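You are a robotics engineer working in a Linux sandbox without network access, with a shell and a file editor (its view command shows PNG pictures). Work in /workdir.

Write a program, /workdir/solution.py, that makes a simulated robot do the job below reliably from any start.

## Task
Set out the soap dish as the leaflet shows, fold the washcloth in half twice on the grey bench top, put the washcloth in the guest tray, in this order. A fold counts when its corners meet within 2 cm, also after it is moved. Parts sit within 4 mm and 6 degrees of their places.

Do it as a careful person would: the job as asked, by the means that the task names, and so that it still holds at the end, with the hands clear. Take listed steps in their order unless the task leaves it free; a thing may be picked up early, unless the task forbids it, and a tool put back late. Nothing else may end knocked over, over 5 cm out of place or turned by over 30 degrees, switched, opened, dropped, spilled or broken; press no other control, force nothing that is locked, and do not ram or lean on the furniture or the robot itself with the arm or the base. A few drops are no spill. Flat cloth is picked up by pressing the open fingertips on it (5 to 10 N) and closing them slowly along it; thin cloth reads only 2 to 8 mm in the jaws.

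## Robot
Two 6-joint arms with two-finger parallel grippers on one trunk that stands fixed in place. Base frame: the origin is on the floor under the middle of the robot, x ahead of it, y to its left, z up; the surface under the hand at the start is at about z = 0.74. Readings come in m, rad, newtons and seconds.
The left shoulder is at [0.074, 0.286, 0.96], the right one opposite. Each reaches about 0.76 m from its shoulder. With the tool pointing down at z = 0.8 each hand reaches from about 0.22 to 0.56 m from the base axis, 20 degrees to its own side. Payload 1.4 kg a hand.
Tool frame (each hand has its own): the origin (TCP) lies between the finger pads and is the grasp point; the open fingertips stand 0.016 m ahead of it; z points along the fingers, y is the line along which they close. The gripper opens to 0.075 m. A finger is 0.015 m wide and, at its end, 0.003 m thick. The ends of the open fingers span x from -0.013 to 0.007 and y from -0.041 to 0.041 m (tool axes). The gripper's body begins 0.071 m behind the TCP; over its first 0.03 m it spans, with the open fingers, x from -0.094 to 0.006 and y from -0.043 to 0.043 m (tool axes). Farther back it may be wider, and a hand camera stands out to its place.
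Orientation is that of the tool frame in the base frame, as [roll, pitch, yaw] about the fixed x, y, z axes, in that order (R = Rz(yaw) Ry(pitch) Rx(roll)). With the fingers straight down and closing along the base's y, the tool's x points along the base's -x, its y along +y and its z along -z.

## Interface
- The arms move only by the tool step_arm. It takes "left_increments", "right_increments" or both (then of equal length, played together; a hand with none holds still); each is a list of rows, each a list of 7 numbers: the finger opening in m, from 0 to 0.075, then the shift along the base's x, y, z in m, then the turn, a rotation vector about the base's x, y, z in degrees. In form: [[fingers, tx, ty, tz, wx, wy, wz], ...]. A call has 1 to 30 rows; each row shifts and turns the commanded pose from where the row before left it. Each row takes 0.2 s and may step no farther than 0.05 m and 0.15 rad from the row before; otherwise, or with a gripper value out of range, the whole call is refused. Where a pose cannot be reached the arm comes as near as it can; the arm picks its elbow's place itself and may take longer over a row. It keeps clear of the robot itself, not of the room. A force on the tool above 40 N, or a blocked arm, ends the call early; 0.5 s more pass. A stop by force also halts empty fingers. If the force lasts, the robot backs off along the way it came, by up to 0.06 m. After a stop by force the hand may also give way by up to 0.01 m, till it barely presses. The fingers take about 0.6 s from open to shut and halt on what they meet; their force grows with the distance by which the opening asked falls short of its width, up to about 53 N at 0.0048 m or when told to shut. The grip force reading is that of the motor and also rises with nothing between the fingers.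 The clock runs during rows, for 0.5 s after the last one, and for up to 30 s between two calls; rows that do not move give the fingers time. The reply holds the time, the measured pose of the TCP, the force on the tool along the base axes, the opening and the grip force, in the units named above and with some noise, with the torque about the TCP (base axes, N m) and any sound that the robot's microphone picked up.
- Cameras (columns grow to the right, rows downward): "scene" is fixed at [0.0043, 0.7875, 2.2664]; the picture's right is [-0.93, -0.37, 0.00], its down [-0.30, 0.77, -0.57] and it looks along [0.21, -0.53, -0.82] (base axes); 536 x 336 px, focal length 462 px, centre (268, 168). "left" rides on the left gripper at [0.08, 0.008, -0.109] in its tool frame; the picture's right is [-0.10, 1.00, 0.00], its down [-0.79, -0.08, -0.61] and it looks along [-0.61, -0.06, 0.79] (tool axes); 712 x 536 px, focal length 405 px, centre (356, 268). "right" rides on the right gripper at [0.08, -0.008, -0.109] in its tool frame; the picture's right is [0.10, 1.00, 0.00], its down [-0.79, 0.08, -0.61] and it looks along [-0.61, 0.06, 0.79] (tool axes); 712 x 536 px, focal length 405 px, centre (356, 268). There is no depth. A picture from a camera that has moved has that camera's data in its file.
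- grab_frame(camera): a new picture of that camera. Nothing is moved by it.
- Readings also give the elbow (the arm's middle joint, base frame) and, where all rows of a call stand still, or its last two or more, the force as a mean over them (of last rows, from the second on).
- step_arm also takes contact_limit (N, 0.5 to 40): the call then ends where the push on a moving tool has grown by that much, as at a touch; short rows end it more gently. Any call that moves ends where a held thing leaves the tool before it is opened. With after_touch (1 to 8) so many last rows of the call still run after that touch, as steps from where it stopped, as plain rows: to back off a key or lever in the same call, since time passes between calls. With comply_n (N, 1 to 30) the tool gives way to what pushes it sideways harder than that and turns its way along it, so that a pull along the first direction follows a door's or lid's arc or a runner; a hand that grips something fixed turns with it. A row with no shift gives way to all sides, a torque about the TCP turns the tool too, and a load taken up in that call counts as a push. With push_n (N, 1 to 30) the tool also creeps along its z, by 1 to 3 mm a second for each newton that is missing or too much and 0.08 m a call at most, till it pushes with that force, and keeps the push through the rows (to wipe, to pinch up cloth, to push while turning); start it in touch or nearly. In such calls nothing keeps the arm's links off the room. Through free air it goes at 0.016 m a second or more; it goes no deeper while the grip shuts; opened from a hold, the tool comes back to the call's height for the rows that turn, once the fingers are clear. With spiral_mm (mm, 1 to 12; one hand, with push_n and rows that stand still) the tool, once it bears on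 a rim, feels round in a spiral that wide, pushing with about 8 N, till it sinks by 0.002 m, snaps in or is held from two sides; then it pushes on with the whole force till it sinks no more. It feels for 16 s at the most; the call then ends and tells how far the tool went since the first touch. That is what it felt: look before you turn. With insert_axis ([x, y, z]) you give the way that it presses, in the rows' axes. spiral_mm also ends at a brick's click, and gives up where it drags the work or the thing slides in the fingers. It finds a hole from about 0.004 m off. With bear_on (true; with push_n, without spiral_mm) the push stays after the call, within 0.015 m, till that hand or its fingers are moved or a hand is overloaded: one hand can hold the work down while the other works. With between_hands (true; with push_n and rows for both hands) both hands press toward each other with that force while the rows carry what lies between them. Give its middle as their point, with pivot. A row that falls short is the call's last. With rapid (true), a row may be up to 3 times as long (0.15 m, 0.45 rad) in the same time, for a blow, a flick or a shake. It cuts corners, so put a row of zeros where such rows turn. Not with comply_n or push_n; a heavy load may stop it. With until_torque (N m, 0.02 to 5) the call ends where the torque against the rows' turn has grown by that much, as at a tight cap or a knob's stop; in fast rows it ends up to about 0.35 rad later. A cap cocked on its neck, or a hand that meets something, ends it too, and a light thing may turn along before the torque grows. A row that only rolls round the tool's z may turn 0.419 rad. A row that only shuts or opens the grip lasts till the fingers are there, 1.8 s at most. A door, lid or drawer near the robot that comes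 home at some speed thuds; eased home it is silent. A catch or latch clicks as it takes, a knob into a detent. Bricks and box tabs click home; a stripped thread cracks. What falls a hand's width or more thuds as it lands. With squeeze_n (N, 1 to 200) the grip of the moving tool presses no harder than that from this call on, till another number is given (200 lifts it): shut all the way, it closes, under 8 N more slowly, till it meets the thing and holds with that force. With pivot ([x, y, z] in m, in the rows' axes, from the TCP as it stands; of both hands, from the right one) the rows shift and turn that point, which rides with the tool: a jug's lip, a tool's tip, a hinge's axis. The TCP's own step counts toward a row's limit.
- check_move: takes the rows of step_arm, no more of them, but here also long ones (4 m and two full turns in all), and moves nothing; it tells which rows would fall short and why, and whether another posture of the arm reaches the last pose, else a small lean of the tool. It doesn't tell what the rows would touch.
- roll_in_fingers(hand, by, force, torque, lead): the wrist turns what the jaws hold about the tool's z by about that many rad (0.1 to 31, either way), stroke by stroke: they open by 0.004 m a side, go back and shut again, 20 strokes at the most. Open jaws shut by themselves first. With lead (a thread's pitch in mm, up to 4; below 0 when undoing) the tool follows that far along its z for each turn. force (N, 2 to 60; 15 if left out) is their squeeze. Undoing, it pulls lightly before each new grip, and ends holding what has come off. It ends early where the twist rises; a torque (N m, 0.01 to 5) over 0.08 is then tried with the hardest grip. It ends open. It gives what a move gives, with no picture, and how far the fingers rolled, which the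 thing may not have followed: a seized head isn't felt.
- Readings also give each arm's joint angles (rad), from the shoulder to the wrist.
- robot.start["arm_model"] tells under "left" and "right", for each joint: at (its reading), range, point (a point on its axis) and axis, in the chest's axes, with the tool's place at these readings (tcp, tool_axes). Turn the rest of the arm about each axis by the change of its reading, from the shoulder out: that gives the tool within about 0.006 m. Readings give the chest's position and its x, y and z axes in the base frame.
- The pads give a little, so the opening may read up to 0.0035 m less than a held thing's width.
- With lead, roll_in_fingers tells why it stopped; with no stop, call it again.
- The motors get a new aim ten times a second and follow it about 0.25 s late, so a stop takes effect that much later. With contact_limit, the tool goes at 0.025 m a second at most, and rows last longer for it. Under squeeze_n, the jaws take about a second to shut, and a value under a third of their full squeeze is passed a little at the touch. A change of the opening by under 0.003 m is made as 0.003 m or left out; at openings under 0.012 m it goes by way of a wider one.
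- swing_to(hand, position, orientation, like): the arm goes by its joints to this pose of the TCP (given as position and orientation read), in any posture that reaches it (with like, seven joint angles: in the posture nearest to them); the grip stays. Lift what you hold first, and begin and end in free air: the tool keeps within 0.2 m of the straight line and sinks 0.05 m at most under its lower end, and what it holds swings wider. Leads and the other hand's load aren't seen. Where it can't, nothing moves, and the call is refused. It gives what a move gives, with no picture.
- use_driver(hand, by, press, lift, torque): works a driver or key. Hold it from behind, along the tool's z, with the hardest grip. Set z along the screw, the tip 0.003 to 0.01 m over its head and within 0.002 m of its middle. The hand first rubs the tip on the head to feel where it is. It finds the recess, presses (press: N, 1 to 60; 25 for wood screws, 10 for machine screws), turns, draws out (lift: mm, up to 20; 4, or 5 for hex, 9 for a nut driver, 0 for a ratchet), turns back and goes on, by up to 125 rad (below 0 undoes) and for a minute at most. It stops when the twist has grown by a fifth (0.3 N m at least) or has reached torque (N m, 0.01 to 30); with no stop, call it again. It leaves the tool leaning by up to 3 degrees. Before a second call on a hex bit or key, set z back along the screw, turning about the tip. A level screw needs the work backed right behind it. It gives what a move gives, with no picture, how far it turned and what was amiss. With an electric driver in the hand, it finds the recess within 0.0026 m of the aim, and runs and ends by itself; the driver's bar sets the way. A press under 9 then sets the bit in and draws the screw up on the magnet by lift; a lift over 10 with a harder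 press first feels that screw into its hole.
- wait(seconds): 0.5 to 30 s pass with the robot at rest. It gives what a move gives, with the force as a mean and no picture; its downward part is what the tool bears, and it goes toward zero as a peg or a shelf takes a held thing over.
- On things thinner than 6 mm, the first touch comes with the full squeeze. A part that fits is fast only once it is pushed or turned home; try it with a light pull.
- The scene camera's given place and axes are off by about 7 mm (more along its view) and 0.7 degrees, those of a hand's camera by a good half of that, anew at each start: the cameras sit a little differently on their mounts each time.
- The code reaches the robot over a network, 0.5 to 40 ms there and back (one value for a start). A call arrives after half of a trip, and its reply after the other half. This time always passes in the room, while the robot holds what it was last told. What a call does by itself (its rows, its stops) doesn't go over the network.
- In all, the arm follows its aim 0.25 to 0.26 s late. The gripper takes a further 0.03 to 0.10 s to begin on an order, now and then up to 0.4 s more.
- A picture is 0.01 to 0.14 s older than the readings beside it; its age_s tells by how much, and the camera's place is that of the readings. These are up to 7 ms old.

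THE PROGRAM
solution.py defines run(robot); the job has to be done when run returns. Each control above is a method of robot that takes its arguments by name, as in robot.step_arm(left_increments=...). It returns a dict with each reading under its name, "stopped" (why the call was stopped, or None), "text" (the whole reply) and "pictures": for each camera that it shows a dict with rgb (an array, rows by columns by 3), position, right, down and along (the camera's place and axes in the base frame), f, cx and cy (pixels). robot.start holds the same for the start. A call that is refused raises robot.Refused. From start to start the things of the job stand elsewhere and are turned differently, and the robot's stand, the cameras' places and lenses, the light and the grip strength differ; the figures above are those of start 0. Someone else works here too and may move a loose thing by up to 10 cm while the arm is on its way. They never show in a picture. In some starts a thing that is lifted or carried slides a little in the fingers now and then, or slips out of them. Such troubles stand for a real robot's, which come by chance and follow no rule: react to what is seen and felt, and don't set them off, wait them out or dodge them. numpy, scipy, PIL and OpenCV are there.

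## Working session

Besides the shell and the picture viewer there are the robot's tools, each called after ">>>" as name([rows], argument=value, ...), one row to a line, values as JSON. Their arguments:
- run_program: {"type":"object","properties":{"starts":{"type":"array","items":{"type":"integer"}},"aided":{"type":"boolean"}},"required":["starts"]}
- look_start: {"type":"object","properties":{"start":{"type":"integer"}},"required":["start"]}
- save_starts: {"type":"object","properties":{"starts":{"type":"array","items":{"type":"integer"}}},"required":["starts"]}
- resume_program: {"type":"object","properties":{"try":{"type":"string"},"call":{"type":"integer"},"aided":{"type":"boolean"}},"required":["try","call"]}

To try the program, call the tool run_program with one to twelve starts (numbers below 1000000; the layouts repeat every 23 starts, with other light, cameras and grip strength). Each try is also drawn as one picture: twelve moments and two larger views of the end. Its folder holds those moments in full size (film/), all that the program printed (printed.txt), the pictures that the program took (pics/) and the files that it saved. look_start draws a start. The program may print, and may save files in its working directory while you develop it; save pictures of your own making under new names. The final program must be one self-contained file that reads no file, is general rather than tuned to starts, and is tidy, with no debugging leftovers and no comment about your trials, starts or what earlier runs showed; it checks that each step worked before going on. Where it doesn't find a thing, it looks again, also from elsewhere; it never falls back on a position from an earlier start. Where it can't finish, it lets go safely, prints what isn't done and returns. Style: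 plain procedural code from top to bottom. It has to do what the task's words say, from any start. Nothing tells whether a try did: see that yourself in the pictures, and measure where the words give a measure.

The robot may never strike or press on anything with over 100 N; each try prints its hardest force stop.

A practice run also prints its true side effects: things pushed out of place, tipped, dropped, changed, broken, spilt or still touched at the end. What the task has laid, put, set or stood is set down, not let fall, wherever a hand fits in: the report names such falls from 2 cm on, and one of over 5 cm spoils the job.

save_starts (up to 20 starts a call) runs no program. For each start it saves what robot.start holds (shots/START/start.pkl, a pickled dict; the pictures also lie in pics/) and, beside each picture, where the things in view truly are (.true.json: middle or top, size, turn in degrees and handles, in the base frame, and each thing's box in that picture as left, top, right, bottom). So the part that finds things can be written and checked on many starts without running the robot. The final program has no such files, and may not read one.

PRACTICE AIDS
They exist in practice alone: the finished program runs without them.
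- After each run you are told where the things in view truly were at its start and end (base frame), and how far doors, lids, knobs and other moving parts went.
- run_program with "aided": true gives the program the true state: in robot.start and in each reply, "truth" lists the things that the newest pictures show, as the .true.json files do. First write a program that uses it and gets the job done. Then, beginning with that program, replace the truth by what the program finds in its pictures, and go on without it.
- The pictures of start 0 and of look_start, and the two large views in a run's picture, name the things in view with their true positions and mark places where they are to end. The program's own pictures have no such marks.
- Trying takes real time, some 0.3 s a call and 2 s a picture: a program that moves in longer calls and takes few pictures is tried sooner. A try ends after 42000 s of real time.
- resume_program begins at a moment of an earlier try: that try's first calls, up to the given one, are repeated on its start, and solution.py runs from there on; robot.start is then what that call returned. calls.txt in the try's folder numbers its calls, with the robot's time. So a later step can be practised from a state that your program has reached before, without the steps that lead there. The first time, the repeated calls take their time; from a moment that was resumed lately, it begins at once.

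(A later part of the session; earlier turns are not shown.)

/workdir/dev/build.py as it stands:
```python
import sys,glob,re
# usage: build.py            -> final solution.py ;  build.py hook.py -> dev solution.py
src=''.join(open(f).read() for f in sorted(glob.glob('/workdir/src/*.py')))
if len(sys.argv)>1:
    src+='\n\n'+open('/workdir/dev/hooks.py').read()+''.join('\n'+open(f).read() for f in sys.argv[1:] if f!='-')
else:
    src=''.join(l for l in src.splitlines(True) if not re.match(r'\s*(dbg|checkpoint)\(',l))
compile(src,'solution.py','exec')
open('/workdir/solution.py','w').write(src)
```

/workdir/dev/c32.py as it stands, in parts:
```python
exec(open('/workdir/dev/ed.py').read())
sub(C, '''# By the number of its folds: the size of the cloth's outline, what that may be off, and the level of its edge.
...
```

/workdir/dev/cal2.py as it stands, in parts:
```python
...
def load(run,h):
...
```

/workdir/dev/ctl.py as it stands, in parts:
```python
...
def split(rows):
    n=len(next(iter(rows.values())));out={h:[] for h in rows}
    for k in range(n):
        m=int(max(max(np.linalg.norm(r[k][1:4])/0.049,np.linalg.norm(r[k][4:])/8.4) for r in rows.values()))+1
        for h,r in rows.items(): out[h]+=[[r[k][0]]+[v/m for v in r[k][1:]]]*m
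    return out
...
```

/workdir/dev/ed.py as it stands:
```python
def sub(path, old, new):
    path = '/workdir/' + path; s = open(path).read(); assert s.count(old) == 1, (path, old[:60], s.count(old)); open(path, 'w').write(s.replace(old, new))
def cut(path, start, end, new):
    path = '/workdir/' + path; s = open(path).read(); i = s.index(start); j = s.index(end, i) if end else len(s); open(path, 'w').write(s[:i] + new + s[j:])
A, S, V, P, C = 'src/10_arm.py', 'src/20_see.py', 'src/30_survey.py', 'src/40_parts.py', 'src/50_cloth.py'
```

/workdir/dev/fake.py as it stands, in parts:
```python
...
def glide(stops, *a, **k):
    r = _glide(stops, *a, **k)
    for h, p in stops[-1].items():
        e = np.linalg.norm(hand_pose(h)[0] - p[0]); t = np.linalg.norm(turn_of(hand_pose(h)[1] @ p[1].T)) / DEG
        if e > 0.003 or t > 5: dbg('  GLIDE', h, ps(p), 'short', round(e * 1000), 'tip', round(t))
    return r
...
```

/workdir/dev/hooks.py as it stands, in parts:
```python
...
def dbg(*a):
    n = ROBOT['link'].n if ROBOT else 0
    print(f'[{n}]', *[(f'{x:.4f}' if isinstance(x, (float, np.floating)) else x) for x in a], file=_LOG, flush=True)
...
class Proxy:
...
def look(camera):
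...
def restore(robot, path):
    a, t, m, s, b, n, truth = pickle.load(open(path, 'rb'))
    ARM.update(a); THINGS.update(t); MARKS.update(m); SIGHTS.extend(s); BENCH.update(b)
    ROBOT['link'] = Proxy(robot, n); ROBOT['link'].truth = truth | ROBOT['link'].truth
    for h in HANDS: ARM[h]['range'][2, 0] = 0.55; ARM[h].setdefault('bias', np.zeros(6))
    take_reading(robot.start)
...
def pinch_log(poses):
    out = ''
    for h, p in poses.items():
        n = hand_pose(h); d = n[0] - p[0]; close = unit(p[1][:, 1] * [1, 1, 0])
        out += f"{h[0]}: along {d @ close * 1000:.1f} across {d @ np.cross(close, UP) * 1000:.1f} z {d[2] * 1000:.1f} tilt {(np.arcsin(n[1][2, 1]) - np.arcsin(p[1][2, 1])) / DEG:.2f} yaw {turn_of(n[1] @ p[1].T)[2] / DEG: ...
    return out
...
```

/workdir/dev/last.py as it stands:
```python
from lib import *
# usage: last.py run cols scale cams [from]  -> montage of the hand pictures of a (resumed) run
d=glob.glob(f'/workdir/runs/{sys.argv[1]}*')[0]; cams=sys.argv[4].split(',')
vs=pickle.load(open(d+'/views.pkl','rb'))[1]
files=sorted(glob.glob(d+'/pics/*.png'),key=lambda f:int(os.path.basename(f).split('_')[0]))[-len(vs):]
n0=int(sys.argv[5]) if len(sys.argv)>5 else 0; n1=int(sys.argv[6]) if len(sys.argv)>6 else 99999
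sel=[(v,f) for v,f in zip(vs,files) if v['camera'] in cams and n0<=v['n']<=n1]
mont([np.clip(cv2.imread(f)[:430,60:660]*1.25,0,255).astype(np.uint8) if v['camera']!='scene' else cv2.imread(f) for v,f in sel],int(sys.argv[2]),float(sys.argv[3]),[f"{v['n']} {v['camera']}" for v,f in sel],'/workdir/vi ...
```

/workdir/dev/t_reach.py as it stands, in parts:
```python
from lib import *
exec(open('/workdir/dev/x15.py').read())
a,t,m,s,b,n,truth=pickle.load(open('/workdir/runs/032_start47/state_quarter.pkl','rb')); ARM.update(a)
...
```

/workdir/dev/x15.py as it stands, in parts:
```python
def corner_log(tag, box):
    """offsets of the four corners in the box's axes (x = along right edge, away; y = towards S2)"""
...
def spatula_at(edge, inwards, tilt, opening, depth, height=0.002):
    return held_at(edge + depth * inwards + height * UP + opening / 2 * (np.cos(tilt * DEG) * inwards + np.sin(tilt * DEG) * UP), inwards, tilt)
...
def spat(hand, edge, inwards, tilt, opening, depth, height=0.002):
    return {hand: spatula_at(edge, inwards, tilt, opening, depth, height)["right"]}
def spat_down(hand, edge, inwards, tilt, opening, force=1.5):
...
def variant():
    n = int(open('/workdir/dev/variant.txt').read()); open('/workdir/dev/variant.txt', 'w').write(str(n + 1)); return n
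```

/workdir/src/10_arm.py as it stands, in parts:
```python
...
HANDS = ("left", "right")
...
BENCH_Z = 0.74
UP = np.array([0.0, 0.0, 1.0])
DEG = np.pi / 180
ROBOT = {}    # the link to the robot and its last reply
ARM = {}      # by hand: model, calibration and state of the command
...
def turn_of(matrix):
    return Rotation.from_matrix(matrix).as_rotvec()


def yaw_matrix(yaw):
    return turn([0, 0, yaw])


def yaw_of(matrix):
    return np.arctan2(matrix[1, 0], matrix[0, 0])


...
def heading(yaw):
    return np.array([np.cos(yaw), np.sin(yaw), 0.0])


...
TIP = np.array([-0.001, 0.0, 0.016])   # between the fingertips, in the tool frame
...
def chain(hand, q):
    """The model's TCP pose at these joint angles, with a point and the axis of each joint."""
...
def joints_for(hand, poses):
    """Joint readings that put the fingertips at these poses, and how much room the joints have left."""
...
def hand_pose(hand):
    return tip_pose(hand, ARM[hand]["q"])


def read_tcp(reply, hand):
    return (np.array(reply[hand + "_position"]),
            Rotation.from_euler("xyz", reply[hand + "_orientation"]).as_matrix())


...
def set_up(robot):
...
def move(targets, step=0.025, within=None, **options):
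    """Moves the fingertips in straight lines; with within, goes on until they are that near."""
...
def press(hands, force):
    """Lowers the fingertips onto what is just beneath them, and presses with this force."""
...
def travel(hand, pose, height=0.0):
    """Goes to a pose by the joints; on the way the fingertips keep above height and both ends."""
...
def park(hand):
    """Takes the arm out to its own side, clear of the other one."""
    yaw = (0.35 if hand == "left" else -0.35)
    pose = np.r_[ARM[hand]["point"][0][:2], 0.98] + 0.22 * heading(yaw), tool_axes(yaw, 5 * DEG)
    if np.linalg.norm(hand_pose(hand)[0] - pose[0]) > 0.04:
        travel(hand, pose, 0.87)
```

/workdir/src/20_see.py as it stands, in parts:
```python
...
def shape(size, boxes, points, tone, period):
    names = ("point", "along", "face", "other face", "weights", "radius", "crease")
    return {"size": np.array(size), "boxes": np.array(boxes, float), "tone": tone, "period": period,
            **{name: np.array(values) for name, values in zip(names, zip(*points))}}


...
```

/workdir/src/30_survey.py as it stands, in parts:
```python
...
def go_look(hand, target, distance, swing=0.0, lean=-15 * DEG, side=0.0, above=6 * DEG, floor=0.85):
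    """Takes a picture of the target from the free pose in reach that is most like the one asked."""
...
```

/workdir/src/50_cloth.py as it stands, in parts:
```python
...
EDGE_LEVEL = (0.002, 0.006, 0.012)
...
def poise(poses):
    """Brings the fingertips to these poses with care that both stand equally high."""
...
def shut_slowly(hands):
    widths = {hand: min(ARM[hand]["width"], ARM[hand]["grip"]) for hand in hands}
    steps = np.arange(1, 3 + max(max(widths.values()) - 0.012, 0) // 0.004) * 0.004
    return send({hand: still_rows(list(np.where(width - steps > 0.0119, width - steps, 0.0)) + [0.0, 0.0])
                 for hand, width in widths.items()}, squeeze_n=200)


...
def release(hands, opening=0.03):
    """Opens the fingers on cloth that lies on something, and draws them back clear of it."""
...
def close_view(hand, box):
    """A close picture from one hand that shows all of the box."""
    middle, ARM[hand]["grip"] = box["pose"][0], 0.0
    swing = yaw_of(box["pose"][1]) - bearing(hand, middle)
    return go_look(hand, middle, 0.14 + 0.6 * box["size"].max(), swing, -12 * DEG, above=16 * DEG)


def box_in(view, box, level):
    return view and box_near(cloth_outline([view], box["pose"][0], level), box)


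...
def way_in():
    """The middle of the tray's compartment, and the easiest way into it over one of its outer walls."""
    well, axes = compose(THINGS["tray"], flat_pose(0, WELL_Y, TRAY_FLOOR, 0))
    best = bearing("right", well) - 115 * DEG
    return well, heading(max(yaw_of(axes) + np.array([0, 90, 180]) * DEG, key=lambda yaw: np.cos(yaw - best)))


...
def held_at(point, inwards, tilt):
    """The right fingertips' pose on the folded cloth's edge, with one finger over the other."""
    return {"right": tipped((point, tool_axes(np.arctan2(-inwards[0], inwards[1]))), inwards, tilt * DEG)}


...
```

```bash
cd /workdir
cat >> dev/x15.py <<'E'
def prop_up(box, slant=25, lift=0.06):
    ex, ey = box['pose'][1][:, 0], box['pose'][1][:, 1]
    inwards = heading(yaw_of(box['pose'][1]) - slant * DEG); edge = box['corners'][0] + 0.04 * ey
    h = spat_down('left', edge, inwards, 58, 0.05)
    move(spat('left', edge, inwards, 58, 0.05, 0.018, h), 0.005, touching=True, push=1.5)
    shut_slowly(['left']); ARM['left']['grip'] = 0.0
    start = hand_pose('left')
    glide([{'left': (start[0] + lift * UP + 0.005 * ex + 0.005 * ey, start[1])}], 0.012)
    return start
def bite_corner(box, start, off=0.04, tilt=62, depth=0.03):
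    ex, ey = box['pose'][1][:, 0], box['pose'][1][:, 1]
    edge = box['corners'][1] - off * ex
    ARM['right']['grip'] = 0.07
    travel('right', spat('right', edge, ey, tilt, 0.07, -0.03, 0.02)['right'], 0.84)
    poise(spat('right', edge, ey, tilt, 0.07, -0.012, 0.003)); look('right')
    p = spat('right', edge, ey, tilt, 0.07, depth, 0.003)
    move(p, 0.007, touching=True); dbg(pinch_log(p)); look('right'); corner_log('in', box)
    glide([{'left': (start[0] - 0.008 * ex, start[1])}], 0.012); look('right')
    ARM['right']['grip'] = 0.045
    move(spat('right', edge, ey, tilt, 0.045, depth - 0.008, 0.006), 0.004, touching=True)
    shut_slowly(['right']); ARM['right']['grip'] = 0.0; look('right'); corner_log('shut', box)
    release(['left'], 0.04); corner_log('left off', box)
def carry_corner(box, off=0.04, tilt=62, end=45):
    ex, ey = box['pose'][1][:, 0], box['pose'][1][:, 1]
    park('left')
    start = hand_pose("right")[0]
    glide([held_at(start + 0.045 * UP + 0.005 * ey, ey, tilt), held_at(np.r_[(start + 0.05 * ey)[:2], BENCH_Z + 0.19], ey, 20)], 0.014)
    look('right'); look('left'); corner_log('hanging', box)
    well, way = way_in(); middle = well + (0.068 - off) * np.cross(UP, way)
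    glide([held_at(middle - 0.09 * way + 0.185 * UP, -way, 20)], 0.016, rest=3)
    path = ((-0.07, 0.135, 25), (-0.025, 0.095, 35), (0.015, 0.055, end), (0.052, 0.022, end))
    glide([held_at(middle + along * way + up * UP, -way, t) for along, up, t in path], 0.011)
    tb = {'pose': (well, yaw_matrix(yaw_of(np.c_[way, way, way]) + 90 * DEG))}
    look('right'); corner_log('laid', tb)
    release(['right'], 0.03); corner_log('released', tb)
    ARM['right']['grip'] = 0.0; go_look("right", well, 0.28, 0, -15 * DEG, above=16 * DEG)
E
cat > dev/e14.py <<'E'
def run(robot):
    restore(robot, '/workdir/runs/032_start47/state_quarter.pkl')
    box = pickle.load(open('/workdir/dev/box47.pkl', 'rb')); v = variant(); print('variant', v)
    corner_log('start', box)
    park('right')
    lb = box_in(close_view('left', box), box, EDGE_LEVEL[2])
    start = prop_up(lb); look('left'); corner_log('lifted', box)
    if ARM['left']['width'] < 0.003: return
    bite_corner(box, start)
    if ARM['right']['width'] < 0.003: return
    carry_corner(box)
E
python3 dev/build.py dev/x15.py dev/e14.py
```

```text
(no output)
```

>>> resume_program(try="032_start47", call=451, aided=true)

```text
start 47: the program ran to its end; ended at 808 s after 22 calls; force stops 0; side effects: none; picture: runs/036_start47/film.png
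truly, at the start (base frame, m): guest tray middle [0.504, -0.363, 0.753], turned 90.0 degrees; soap dish middle [0.483, 0.172, 0.749], turned -166.0 degrees; slatted soap rest middle [0.633, 0.049, 0.751], turned -159.0 degrees; soap bar middle [0.607, -0.176, 0.753], turned -124.0 degrees; washcloth middle [0.459, -0.04, 0.758], its own corners [[0.491, -0.038, 0.743], [0.538, -0.137, 0.743], [0.317, -0.045, 0.746], [0.462, 0.103, 0.744]], 43% lying open; grey bench top top [0.635, -0.5, 0.74], turned -90.0 degrees; guest tray top [0.543, -0.363, 0.745], turned 90.0 degrees; long peg middle [0.555, -0.567, 0.783], turned -90.0 degrees
truly, at the end (base frame, m): guest tray middle [0.504, -0.363, 0.753], turned 90.0 degrees; soap dish middle [0.404, -0.364, 0.754], turned -89.0 degrees; slatted soap rest middle [0.403, -0.362, 0.76], turned 90.0 degrees; soap bar middle [0.404, -0.363, 0.784], turned 91.0 degrees; washcloth middle [0.399, 0.048, 0.752], its own corners [[0.455, -0.03, 0.757], [0.456, -0.022, 0.748], [0.45, -0.028, 0.743], [0.459, -0.017, 0.765]], 27% lying open; grey bench top top [0.635, -0.5, 0.74], turned -90.0 degrees; guest tray top [0.543, -0.363, 0.745], turned 90.0 degrees; long peg middle [0.555, -0.567, 0.783], turned -90.0 degrees; peg deck middle [0.4, -0.695, 0.762], turned -90.0 degrees; long peg middle [0.555, -0.615, 0.783], turned -90.0 degrees
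variant 2
452 start x [-4,1,1,3] y [-4,2,-6,8] z [3,8,17,25] xy 14 moved [0. 0.] top 33 w 0.0 0.0
473 lifted x [-4,1,1,3] y [-4,2,-6,8] z [3,8,17,25] xy 14 moved [0. 0.] top 33 w 0.0 0.0
```

```bash
cd /workdir/dev; grep -v "CLOTH" ../runs/036_start47/dbg.txt | cut -c1-260; python3 last.py 036 3 0.7 left,scene
```

```text
[452] CORNERS start x [-4, 1, 1, 3] y [-4, 2, -6, 8] z [3, 8, 17, 25] xy 14 moved [0. 0.] top 33 w 0.0 0.0
[456] box near (0.3998 0.0516 0.7400 | -7.2) size [149. 138.] stray 6 gaps [1. 6. 5. 9.] corners [[319, -5], [465, -29], [483, 113], [333, 128]]
[458] STOP None ["left hand out of reach, approached as far as the arm can: row 2 (row 2: the arm would meet the robot's body; short by 0.003 m and 0.0 rad)", "left joints allow a turn about the tool's z of: [0.0, -1.222]"]
[459] STOP None ["left hand out of reach, approached as far as the arm can: row 1 (row 1: the arm would meet the robot's body; short by 0.011 m and 0.0 rad)", "left joints allow a turn about the tool's z of: [0.0, -1.222]"]
[460] STOP None ["left hand out of reach, approached as far as the arm can: row 1 (row 1: the arm would meet the robot's body; short by 0.017 m and 0.017 rad)", "left joints allow a turn about the tool's z of: [0.0, -1.222]"]
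[461] STOP None ["left hand out of reach, approached as far as the arm can: row 1 (row 1: the arm would meet the robot's body; short by 0.021 m and 0.017 rad)", "left joints allow a turn about the tool's z of: [0.0, -1.222]"]
[462] STOP None ["left hand out of reach, approached as far as the arm can: row 1 (row 1: the arm would meet the robot's body; short by 0.049 m and 0.017 rad)", "left joints allow a turn about the tool's z of: [0.0, -1.222]"]
[463] STOP None ["left hand out of reach, approached as far as the arm can: row 1 (row 1: the arm would meet the robot's body; short by 0.048 m and 0.017 rad)", "left joints allow a turn about the tool's z of: [0.0, -1.222]"]
[464] STOP None ["left hand out of reach, approached as far as the arm can: row 1 (row 1: the arm would meet the robot's body; short by 0.049 m and 0.017 rad)", "left joints allow a turn about the tool's z of: [0.0, -1.222]"]
[465] STOP None ["left hand out of reach, approached as far as the arm can: row 1 (row 1: the arm would meet the robot's body; short by 0.047 m and 0.017 rad)", "left joints allow a turn about the tool's z of: [0.0, -1.222]"]
[466] STOP None ["left hand out of reach, approached as far as the arm can: row 1 (row 1: the arm would meet the robot's body; short by 0.049 m and 0.017 rad)", "left joints allow a turn about the tool's z of: [0.0, -1.222]"]
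[467] STOP None ["left hand out of reach, approached as far as the arm can: row 1 (row 1: the arm would meet the robot's body; short by 0.011 m and 0.0 rad)", "left joints allow a turn about the tool's z of: [0.0, -1.222]"]
[468] STOP None ["left hand out of reach, approached as far as the arm can: row 1 (row 1: the arm would meet the robot's body; short by 0.013 m and 0.035 rad)", "left joints allow a turn about the tool's z of: [0.0, -1.222]"]
[468] on bench l: along -18.1 across 2.4 z 48.2 tilt -0.62 yaw -0.1 w 49.8 | 
[469] STOP None ["left hand out of reach, approached as far as the arm can: row 1 (row 1: the arm would meet the robot's body; short by 0.013 m and 0.052 rad)", "left joints allow a turn about the tool's z of: [0.0, -1.222]"]
[473] CORNERS lifted x [-4, 1, 1, 3] y [-4, 2, -6, 8] z [3, 8, 17, 25] xy 14 moved [0. 0.] top 33 w 0.0 0.0
```

View /workdir/view/m.png

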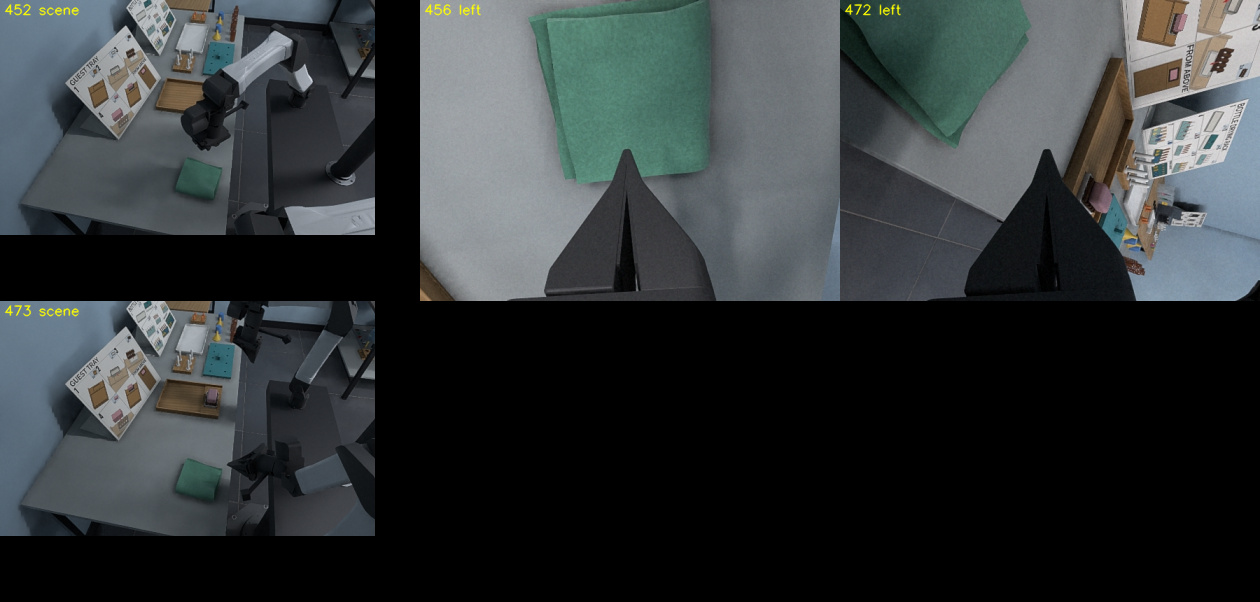

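```bash
cd /workdir; cat > dev/e15.py <<'E'
import re
def probe(robot, hand, poses):
    now = read_tcp(ROBOT['reply'], hand); rows = []
    q0 = ARM[hand]['q']; q1 = joints_for(hand, [poses[0]])[0][0]
    path = [chain(hand, q0 + (q1 - q0) * s)[0] for s in (0.25, 0.5, 0.75)] + [(p[0] - p[1] @ TIP, p[1]) for p in poses]
    for p in path:
        rows.append([0.05, *(p[0] - now[0]), *(turn_of(p[1] @ now[1].T) / DEG)]); now = p
    r = robot.check_move(**{hand + '_increments': np.array(rows).tolist()})
    dbg(r['text'][:400])
    m = re.search(r'rows? (\d+)', r['text'])
    return (int(m[1]) - 4 if m else None), r['text']
def run(robot):
    set_up(Proxy(robot))
    for h in HANDS: park(h)
    for hand, side in (('left', 1), ('right', -1)):
      for y in (0.03, 0.15) if hand == 'left' else (0.0, -0.3):
        for tilt in (45, 58):
            out = f'{hand} y {y} tilt {tilt}:'
            for head in (0, -20, -35, -50, -65, -80):
                inw = heading(side * head * DEG); xs = np.arange(0.47, 0.225, -0.01)
                poses = [spatula_at(np.array([x, y, BENCH_Z]), inw, tilt, 0.05, 0.0)['right'] for x in xs]
                k, text = probe(robot, hand, poses)
                if k is None: out += f' {head}: free'; continue
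                q = joints_for(hand, [poses[max(k, 0)]])[0][0]; tcp, pts, _ = chain(hand, q)
                cam = tcp[0] + tcp[1] @ (ARM[hand]['camera'][0] + TIP)
                out += f" {head}: {xs[max(k, 0)]:.2f}{'B' if 'body' in text else '?'}"
                dbg('GUARD', hand, y, tilt, head, k, 'cam', cam, 'pts', pts[3], pts[4], 'tcp', tcp[0], 'q', q)
            print(out)
E
python3 dev/build.py dev/x15.py dev/e15.py
```

```text
(no output)
```

>>> run_program(starts=[47], aided=true)

```text
start 47: the program ran to its end; ended at 9 s after 50 calls; force stops 0; side effects: none; picture: runs/037_start47/film.png
truly, at the start (base frame, m): guest tray middle [0.504, -0.363, 0.753], turned 90.0 degrees; soap dish middle [0.483, 0.172, 0.749], turned -166.0 degrees; slatted soap rest middle [0.633, 0.049, 0.751], turned -159.0 degrees; soap bar middle [0.607, -0.176, 0.753], turned -124.0 degrees; washcloth middle [0.459, -0.04, 0.758], its own corners [[0.491, -0.038, 0.743], [0.538, -0.137, 0.743], [0.317, -0.045, 0.746], [0.462, 0.103, 0.744]], 43% lying open; grey bench top top [0.635, -0.5, 0.74], turned -90.0 degrees; guest tray top [0.543, -0.363, 0.745], turned 90.0 degrees; long peg middle [0.555, -0.567, 0.783], turned -90.0 degrees
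truly, at the end (base frame, m): guest tray middle [0.504, -0.363, 0.753], turned 90.0 degrees; soap dish middle [0.483, 0.172, 0.749], turned -166.0 degrees; slatted soap rest middle [0.633, 0.049, 0.751], turned -159.0 degrees; soap bar middle [0.607, -0.176, 0.753], turned -124.0 degrees; washcloth middle [0.459, -0.04, 0.758], its own corners [[0.491, -0.038, 0.743], [0.538, -0.137, 0.743], [0.317, -0.045, 0.746], [0.462, 0.103, 0.744]], 43% lying open; grey bench top top [0.635, -0.5, 0.74], turned -90.0 degrees; guest tray top [0.543, -0.363, 0.745], turned 90.0 degrees; long peg middle [0.555, -0.567, 0.783], turned -90.0 degrees; peg deck middle [0.4, -0.695, 0.762], turned -90.0 degrees; long peg middle [0.555, -0.615, 0.783], turned -90.0 degrees
left y 0.03 tilt 45: 0: 0.28B -20: 0.29B -35: 0.29B -50: 0.28B -65: 0.28B -80: 0.47?
left y 0.03 tilt 58: 0: 0.34B -20: 0.35B -35: 0.36B -50: 0.35B -65: 0.32B -80: 0.47?
left y 0.15 tilt 45: 0: 0.28B -20: 0.29B -35: 0.29B -50: 0.29? -65: 0.47? -80: 0.47?
left y 0.15 tilt 58: 0: 0.34B -20: 0.38B -35: 0.38B -50: 0.36? -65: 0.47? -80: 0.47?
right y 0.0 tilt 45: 0: 0.47? -20: 0.29? -35: 0.30B -50: 0.30B -65: 0.29B -80: 0.28B
right y 0.0 tilt 58: 0: 0.45? -20: 0.31B -35: 0.32B -50: 0.31B -65: 0.30B -80: 0.28B
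right y -0.3 tilt 45: 0: 0.31? -20: 0.29B -35: 0.30B -50: 0.30B -65: 0.29B -80: 0.28B
right y -0.3 tilt 58: 0: 0.38? -20: 0.32B -35: 0.32B -50: 0.31B -65: 0.30B -80: 0.28B
```

```bash
cd /workdir; grep GUARD runs/037_start47/dbg.txt | sed 's/\[[0-9]*\] GUARD //' | awk 'NR<=12 || (NR>24 && NR<=36)' | cut -c1-200; grep -v GUARD runs/037_start47/dbg.txt | sed -n '6p;17p;25p' | cut -c1-400; python3 - <<'E'
import pickle,numpy as np
s=pickle.load(open('/workdir/shots/1/start.pkl','rb')); print(np.round(s['arm_model']['left']['range'],2).tolist())
E
```

```text
left 0.0300 45 0 19 cam [0.2143 0.1108 0.8533] pts [0.1612 0.0088 0.9589] [ 0.1811 -0.0485  0.901 ] tcp [0.2864 0.031  0.771 ] q [ 1.2364  0.6295  2.1982 -0.0032  2.3022 -0.4567]
left 0.0300 45 -20 18 cam [0.2559 0.1284 0.8533] pts [0.1553 0.0658 0.9501] [ 0.1831 -0.0028  0.9107] tcp [0.2963 0.0287 0.7711] q [ 1.1846  0.5553  2.4467 -0.4513  2.1228 -0.9073]
left 0.0300 45 -35 18 cam [0.2825 0.1339 0.8533] pts [0.1535 0.1024 0.9445] [0.187  0.0316 0.9146] tcp [0.2958 0.0271 0.7711] q [ 1.1289  0.5279  2.5914 -0.693   1.9285 -1.1877]
left 0.0300 45 -50 19 cam [0.2997 0.1322 0.8533] pts [0.1509 0.1331 0.9415] [0.1891 0.0627 0.9163] tcp [0.2849 0.0257 0.7711] q [ 1.0726  0.5104  2.7083 -0.8524  1.7117 -1.4285]
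left 0.0300 45 -65 19 cam [0.3255 0.1237 0.8534] pts [0.1639 0.1548 0.9414] [0.2104 0.0897 0.9164] tcp [0.2836 0.0246 0.7711] q [ 0.9498  0.5005  2.7552 -0.8909  1.4406 -1.7021]
left 0.0300 45 -80 0 cam [0.5299 0.1346 0.8264] pts [0.3748 0.1483 0.9525] [0.4391 0.1172 0.9086] tcp [0.4684 0.0328 0.7616] q [ 0.4491  0.742   1.9983 -0.1273  0.9594 -2.0375]
left 0.0300 58 0 13 cam [0.2509 0.1108 0.8357] pts [0.1824 0.0238 0.9219] [ 0.212  -0.0433  0.8814] tcp [0.3397 0.031  0.7717] q [ 1.1539  0.7521  2.2151 -0.4006  2.4582 -0.6961]
left 0.0300 58 -20 12 cam [0.2939 0.1364 0.8357] pts [0.1754 0.0879 0.9072] [0.2145 0.0157 0.8902] tcp [0.3501 0.031  0.7718] q [ 1.0729  0.7364  2.47   -0.9405  2.1671 -1.1328]
left 0.0300 58 -35 11 cam [0.3334 0.1473 0.8357] pts [0.1838 0.1261 0.9007] [0.2322 0.0581 0.8928] tcp [0.3603 0.031  0.7718] q [ 0.9521  0.7529  2.578  -1.1745  1.8586 -1.3848]
left 0.0300 58 -50 12 cam [0.3546 0.1501 0.8357] pts [0.1849 0.1578 0.8991] [0.24   0.0949 0.8934] tcp [0.3506 0.0308 0.7718] q [ 0.8503  0.7622  2.6719 -1.3047  1.5518 -1.5826]
left 0.0300 58 -65 15 cam [0.3556 0.1448 0.8357] pts [0.1776 0.1833 0.9009] [0.2369 0.1245 0.8928] tcp [0.3208 0.0306 0.7718] q [ 0.7814  0.7658  2.765  -1.3724  1.2732 -1.7636]
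left 0.0300 58 -80 0 cam [0.5297 0.1467 0.8108] pts [0.3588 0.1796 0.9163] [0.4311 0.1504 0.8854] tcp [0.4688 0.0356 0.763 ] q [ 0.3829  0.8069  2.1174 -0.4853  0.7675 -2.0375]
right 0.0000 45 0 0 cam [0.386  0.0802 0.8361] pts [ 0.3249 -0.0721  0.9476] [ 0.3827 -0.0223  0.9124] tcp [0.4739 0.001  0.7685] q [ 0.7109  0.7578  1.9969 -0.2616  2.0503  2.0375]
right 0.0000 45 -20 18 cam [0.1872 0.0487 0.8402] pts [ 0.1756 -0.1172  0.9466] [ 0.2167 -0.0521  0.9131] tcp [0.2947 0.0029 0.77  ] q [ 1.0074  0.5143  2.6008 -0.6427  2.0182  2.0375]
right 0.0000 45 -35 17 cam [0.1904 0.0224 0.8432] pts [ 0.1999 -0.1379  0.9417] [ 0.2521 -0.0774  0.9161] tcp [0.3046 0.0046 0.771 ] q [ 0.8593  0.5369  2.6087 -0.7738  1.7456  1.7483]
right 0.0000 45 -50 17 cam [ 0.1883 -0.0068  0.8432] pts [ 0.2232 -0.1483  0.9411] [ 0.2819 -0.0936  0.9164] tcp [0.3033 0.0056 0.771 ] q [ 0.7495  0.5514  2.5717 -0.7632  1.4838  1.4835]
right 0.0000 45 -65 18 cam [ 0.1839 -0.0355  0.8432] pts [ 0.2435 -0.1502  0.9436] [ 0.3047 -0.1003  0.915 ] tcp [0.2918 0.0063 0.771 ] q [ 0.6849  0.5594  2.5132 -0.6642  1.2585  1.242 ]
right 0.0000 45 -80 19 cam [ 0.1867 -0.0617  0.8431] pts [ 0.268  -0.1433  0.9483] [ 0.3284 -0.0977  0.9119] tcp [0.2801 0.0065 0.771 ] q [ 0.6461  0.5768  2.4125 -0.4793  1.0678  0.9882]
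right 0.0000 58 0 2 cam [0.3499 0.0809 0.8196] pts [ 0.2704 -0.0825  0.9093] [ 0.327  -0.0239  0.8892] tcp [0.4489 0.0011 0.7704] q [ 0.8024  0.8013  2.2029 -0.7011  2.2266  2.0375]
right 0.0000 58 -20 16 cam [0.1904 0.0429 0.8233] pts [ 0.1612 -0.1379  0.9058] [ 0.2049 -0.0678  0.8908] tcp [0.3094 0.0009 0.7717] q [ 1.0135  0.7231  2.6729 -1.1543  2.121   1.9642]
right 0.0000 58 -35 15 cam [0.1934 0.0104 0.8233] pts [ 0.1867 -0.1621  0.8997] [ 0.2433 -0.1005  0.8931] tcp [0.3192 0.0007 0.7717] q [ 0.8283  0.7597  2.6802 -1.2998  1.7548  1.6873]
right 0.0000 58 -50 16 cam [ 0.185  -0.0227  0.8232] pts [ 0.2045 -0.1765  0.8994] [ 0.2681 -0.1221  0.8932] tcp [0.309  0.0005 0.7717] q [ 0.7078  0.7605  2.6686 -1.2936  1.4312  1.4829]
right 0.0000 58 -65 17 cam [ 0.1851 -0.0543  0.8232] pts [ 0.23   -0.1807  0.9031] [ 0.2981 -0.1329  0.8919] tcp [0.2989 0.0002 0.7717] q [ 0.6123  0.7395  2.6038 -1.1479  1.1341  1.2748]
right 0.0000 58 -80 19 cam [ 0.1831 -0.0822  0.8232] pts [ 0.2519 -0.1762  0.9099] [ 0.3202 -0.1321  0.8889] tcp [ 0.2789 -0.0001  0.7717] q [ 0.5734  0.714   2.5268 -0.9269  0.8999  1.0519]
[2] left hand would fall short: row 4, 5, 6, 7, 8, 9, 10, 11, 12, 13, 14, 15, 16, 17, 18, 19, 24, 25, 26, 27, 28 (row 4: joint 6 at its end (1 is at the shoulder); short by 0.041 m and 0.332 rad; no clear posture reaches the last pose from here)
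[2] left hand would fall short: row 4, 5, 6, 7, 8, 9, 10, 11, 12, 13, 14, 15, 16, 17, 18, 19, 20, 21, 22, 23, 24, 25, 26, 27, 28 (row 4: joint 6 at its end (1 is at the shoulder); short by 0.026 m and 0.297 rad; no clear posture reaches the last pose from here)
[2] right hand would fall short: row 4, 5, 6, 7, 8, 9, 10, 11, 12, 13, 14, 15, 16, 17, 18, 19, 20, 21, 22, 23, 24, 25, 26, 27, 28 (row 4: joint 6 at its end (1 is at the shoulder); short by 0.012 m and 0.052 rad; no clear posture reaches the last pose from here)
[[-2.58, 3.02], [-1.54, 2.06], [0.0, 0.0], [0.03, 3.05], [-1.54, 1.54], [0.03, 3.11], [-2.06, 2.06]]
```

```bash
cd /workdir
python3 - <<'E'
exec(open('/workdir/dev/ed.py').read())
cut('/workdir/dev/x15.py','def prop_up(','def bite_corner','''def prop_up(box, lift=0.06):
    ex, ey = box['pose'][1][:, 0], box['pose'][1][:, 1]
    edge = box['corners'][0] + 0.03 * ey
    ARM['left']['grip'] = 0.06
    travel('left', spat('left', edge, ex, 45, 0.06, -0.014, 0.03)['left'], 0.84)
    poise(spat('left', edge, ex, 45, 0.06, -0.010, 0.010))
    move(spat('left', edge, ex, 45, 0.06, -0.010, 0.001), 0.005, touching=True)
    press(['left'], 1.5)
    p = spat('left', edge, ex, 45, 0.06, -0.010); dbg('on bench', pinch_log(p))
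    h = 0.003 + hand_pose('left')[0][2] - p['left'][0][2]
    p = spat('left', edge, ex, 45, 0.06, 0.006, h)
    move(p, 0.005, touching=True); dbg('under', pinch_log(p)); look('left')
    shut_slowly(['left']); ARM['left']['grip'] = 0.0; look('left')
    start = hand_pose('left')
    glide([{'left': (start[0] + lift * UP + 0.005 * ex + 0.005 * ey, start[1])}], 0.012)
    return start
''')
E
grep -n "^def" dev/x15.py; python3 dev/build.py dev/x15.py dev/e14.py
```

```text
1:def corner_log(tag, box):
12:def spatula_at(edge, inwards, tilt, opening, depth, height=0.002):
14:def spatula_down(edge, inwards, tilt, opening, force=1.5):
23:def spat(hand, edge, inwards, tilt, opening, depth, height=0.002):
25:def spat_down(hand, edge, inwards, tilt, opening, force=1.5):
34:def hold_down(point, yaw, lean, force=4):
39:def variant():
41:def prop_up(box, slant=25, lift=0.06):
50:def bite_corner(box, start, off=0.04, tilt=62, depth=0.03):
63:def carry_corner(box, off=0.04, tilt=62, end=45):
Traceback (most recent call last):
  File "<stdin>", line 2, in <module>
  File "<string>", line 4, in cut
FileNotFoundError: [Errno 2] No such file or directory: '/workdir//workdir/dev/x15.py'
```

>>> resume_program(try="032_start47", call=451, aided=true)

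```text
start 47: the program ran to its end; ended at 808 s after 22 calls; force stops 0; side effects: none; picture: runs/038_start47/film.png
truly, at the start (base frame, m): guest tray middle [0.504, -0.363, 0.753], turned 90.0 degrees; soap dish middle [0.483, 0.172, 0.749], turned -166.0 degrees; slatted soap rest middle [0.633, 0.049, 0.751], turned -159.0 degrees; soap bar middle [0.607, -0.176, 0.753], turned -124.0 degrees; washcloth middle [0.459, -0.04, 0.758], its own corners [[0.491, -0.038, 0.743], [0.538, -0.137, 0.743], [0.317, -0.045, 0.746], [0.462, 0.103, 0.744]], 43% lying open; grey bench top top [0.635, -0.5, 0.74], turned -90.0 degrees; guest tray top [0.543, -0.363, 0.745], turned 90.0 degrees; long peg middle [0.555, -0.567, 0.783], turned -90.0 degrees
truly, at the end (base frame, m): guest tray middle [0.504, -0.363, 0.753], turned 90.0 degrees; soap dish middle [0.404, -0.364, 0.754], turned -89.0 degrees; slatted soap rest middle [0.403, -0.362, 0.76], turned 90.0 degrees; soap bar middle [0.404, -0.363, 0.784], turned 91.0 degrees; washcloth middle [0.399, 0.048, 0.752], its own corners [[0.455, -0.03, 0.757], [0.456, -0.022, 0.748], [0.45, -0.028, 0.743], [0.459, -0.017, 0.765]], 27% lying open; grey bench top top [0.635, -0.5, 0.74], turned -90.0 degrees; guest tray top [0.543, -0.363, 0.745], turned 90.0 degrees; long peg middle [0.555, -0.567, 0.783], turned -90.0 degrees; peg deck middle [0.4, -0.695, 0.762], turned -90.0 degrees; long peg middle [0.555, -0.615, 0.783], turned -90.0 degrees
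variant 3
452 start x [-4,1,1,3] y [-4,2,-6,8] z [3,8,17,25] xy 14 moved [0. 0.] top 33 w 0.0 0.0
473 lifted x [-4,1,1,3] y [-4,2,-6,8] z [3,8,17,25] xy 14 moved [0. 0.] top 33 w 0.0 0.0
```

```bash
cd /workdir; python3 - <<'E'
exec(open('/workdir/dev/ed.py').read())
cut('dev/x15.py','def prop_up(','def bite_corner','''def prop_up(box, lift=0.06):
    ex, ey = box['pose'][1][:, 0], box['pose'][1][:, 1]
    edge = box['corners'][0] + 0.03 * ey
    ARM['left']['grip'] = 0.06
    travel('left', spat('left', edge, ex, 45, 0.06, -0.014, 0.03)['left'], 0.84)
    poise(spat('left', edge, ex, 45, 0.06, -0.010, 0.010))
    move(spat('left', edge, ex, 45, 0.06, -0.010, 0.001), 0.005, touching=True)
    press(['left'], 1.5)
    p = spat('left', edge, ex, 45, 0.06, -0.010); dbg('on bench', pinch_log(p))
    h = 0.003 + hand_pose('left')[0][2] - p['left'][0][2]
    p = spat('left', edge, ex, 45, 0.06, 0.006, h)
    move(p, 0.005, touching=True); dbg('under', pinch_log(p)); look('left')
    shut_slowly(['left']); ARM['left']['grip'] = 0.0; look('left')
    start = hand_pose('left')
    glide([{'left': (start[0] + lift * UP + 0.005 * ex + 0.005 * ey, start[1])}], 0.012)
    return start
''')
E
python3 dev/build.py dev/x15.py dev/e14.py; grep -n "def prop_up" -A3 solution.py; grep -c "def bite_corner" solution.py; python3 -c "import ast;ast.parse(open('/workdir/solution.py').read())"; cat dev/ed.py
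```

```text
2468:def prop_up(box, lift=0.06):
2469-    ex, ey = box['pose'][1][:, 0], box['pose'][1][:, 1]
2470-    edge = box['corners'][0] + 0.03 * ey
2471-    ARM['left']['grip'] = 0.06
1
def sub(path, old, new):
    path = '/workdir/' + path; s = open(path).read(); assert s.count(old) == 1, (path, old[:60], s.count(old)); open(path, 'w').write(s.replace(old, new))
def cut(path, start, end, new):
    path = '/workdir/' + path; s = open(path).read(); i = s.index(start); j = s.index(end, i) if end else len(s); open(path, 'w').write(s[:i] + new + s[j:])
A, S, V, P, C = 'src/10_arm.py', 'src/20_see.py', 'src/30_survey.py', 'src/40_parts.py', 'src/50_cloth.py'
```

>>> resume_program(try="032_start47", call=451, aided=true)

```text
start 47: the program ran to its end; ended at 870 s after 51 calls; force stops 0; side effects: none; picture: runs/039_start47/film.png
truly, at the start (base frame, m): guest tray middle [0.504, -0.363, 0.753], turned 90.0 degrees; soap dish middle [0.483, 0.172, 0.749], turned -166.0 degrees; slatted soap rest middle [0.633, 0.049, 0.751], turned -159.0 degrees; soap bar middle [0.607, -0.176, 0.753], turned -124.0 degrees; washcloth middle [0.459, -0.04, 0.758], its own corners [[0.491, -0.038, 0.743], [0.538, -0.137, 0.743], [0.317, -0.045, 0.746], [0.462, 0.103, 0.744]], 43% lying open; grey bench top top [0.635, -0.5, 0.74], turned -90.0 degrees; guest tray top [0.543, -0.363, 0.745], turned 90.0 degrees; long peg middle [0.555, -0.567, 0.783], turned -90.0 degrees
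truly, at the end (base frame, m): guest tray middle [0.504, -0.363, 0.753], turned 90.0 degrees; soap dish middle [0.404, -0.364, 0.754], turned -89.0 degrees; slatted soap rest middle [0.403, -0.362, 0.76], turned 90.0 degrees; soap bar middle [0.404, -0.363, 0.784], turned 91.0 degrees; washcloth middle [0.54, -0.363, 0.763], its own corners [[0.569, -0.448, 0.771], [0.574, -0.447, 0.758], [0.572, -0.441, 0.754], [0.572, -0.433, 0.782]], 23% lying open; grey bench top top [0.635, -0.5, 0.74], turned -90.0 degrees; guest tray top [0.543, -0.363, 0.745], turned 90.0 degrees; long peg middle [0.555, -0.567, 0.783], turned -90.0 degrees; long peg middle [0.615, -0.591, 0.783], turned -90.0 degrees; long peg block middle [0.585, -0.615, 0.75], turned -90.0 degrees; guest tray leaflet middle [0.81, -0.289, 0.873], turned -99.0 degrees; long peg middle [0.615, -0.639, 0.783], turned -90.0 degrees; peg deck middle [0.4, -0.695, 0.762], turned -90.0 degrees
variant 4
452 start x [-4,1,1,3] y [-4,2,-6,8] z [3,8,17,25] xy 14 moved [0. 0.] top 33 w 0.0 0.0
469 lifted x [-3,1,2,0] y [-5,1,-5,9] z [3,7,20,25] xy 15 moved [-13. -10.] top 98 w 0.0078 0.0
477 in x [-9,2,6,2] y [13,-1,-13,1] z [5,12,30,36] xy 30 moved [-9. 13.] top 99 w 0.0078 0.0698
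483 shut x [-7,4,3,0] y [6,-2,-8,4] z [21,26,34,30] xy 17 moved [-10.  15.] top 40 w 0.0078 0.0085
486 left off x [-7,4,4,0] y [6,-2,-7,3] z [21,26,33,30] xy 17 moved [-11.  15.] top 39 w 0.0398 0.0085
492 hanging x [-7,4,3,0] y [1,-3,-2,5] z [183,193,201,190] xy 11 moved [-9. 72.] top 204 w 0.0398 0.0083
496 laid x [-1,4,-3,-1] y [3,-3,-4,5] z [41,54,61,51] xy 9 moved [ 121. -392.] top 61 w 0.0398 0.0083
499 released x [0,2,-3,0] y [1,-5,-6,9] z [14,18,31,42] xy 15 moved [ 116. -418.] top 48 w 0.0398 0.0302
```

```bash
cd /workdir/dev; grep -v "CLOTH\|CORNERS" ../runs/039_start47/dbg.txt | cut -c1-200; python3 last.py 039 4 0.55 left,right 460
```

```text
[456] box near (0.3996 0.0517 0.7400 | -7.1) size [149. 138.] stray 6 gaps [1. 6. 5. 9.] corners [[318, -5], [465, -29], [482, 113], [333, 128]]
[462] on bench l: along 1.1 across -0.8 z 4.7 tilt 0.19 yaw 0.2 w 60.2 | 
[463] under l: along 0.9 across 1.4 z 1.3 tilt 0.57 yaw 0.1 w 60.3 | 
[475] r: along -0.1 across -0.8 z 1.5 tilt 0.50 yaw 0.5 w 69.8 | 
```

View /workdir/view/m.png

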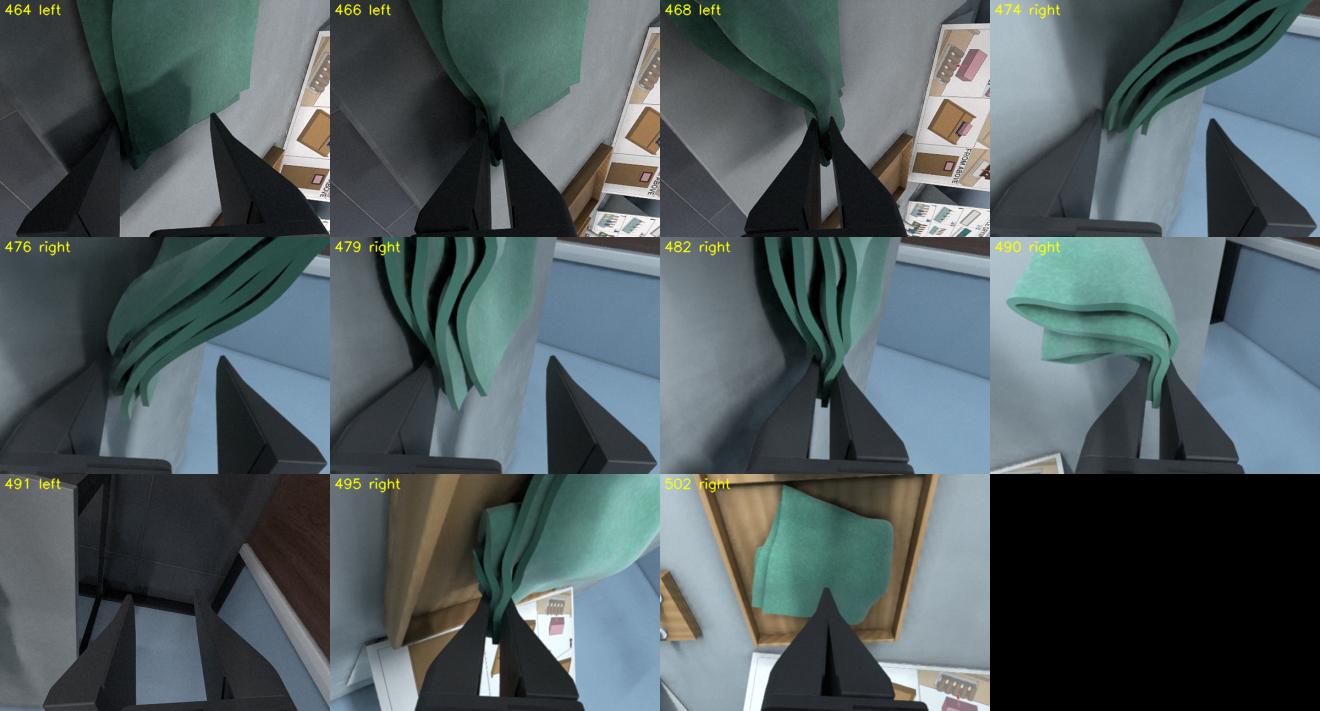

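```bash
cd /workdir; ls runs/039_start47 runs/039_start47/film | tr '\n' ' '; python3 - <<'E'
import cv2,glob,numpy as np,os
d='/workdir/runs/039_start47'
f=cv2.imread(d+'/film.png'); print(f.shape)
r=sorted(glob.glob(d+'/pics/*right.png'),key=lambda f:int(os.path.basename(f).split('_')[0]))
a=cv2.imread(r[-1]); b=cv2.imread(r[-2]); 
h=f.shape[0]; low=f[int(h*0.55):]; low=cv2.resize(low,None,fx=1424/low.shape[1],fy=1424/low.shape[1])
cv2.imwrite('/workdir/view/m.png',np.vstack([np.hstack([a,b])[:420],low]))
E
```

```text
runs/039_start47: calls.txt dbg.txt film film.png force.txt pics printed.txt solution.py views.pkl  runs/039_start47/film: 00_775s.png 01_776s.png 02_811s.png 03_811s.png 04_822s.png 05_830s.png 06_833s.png 07_845s.png 08_857s.png 09_857s.png 10_865s.png 11_870s.png (1000, 1280, 3)
```

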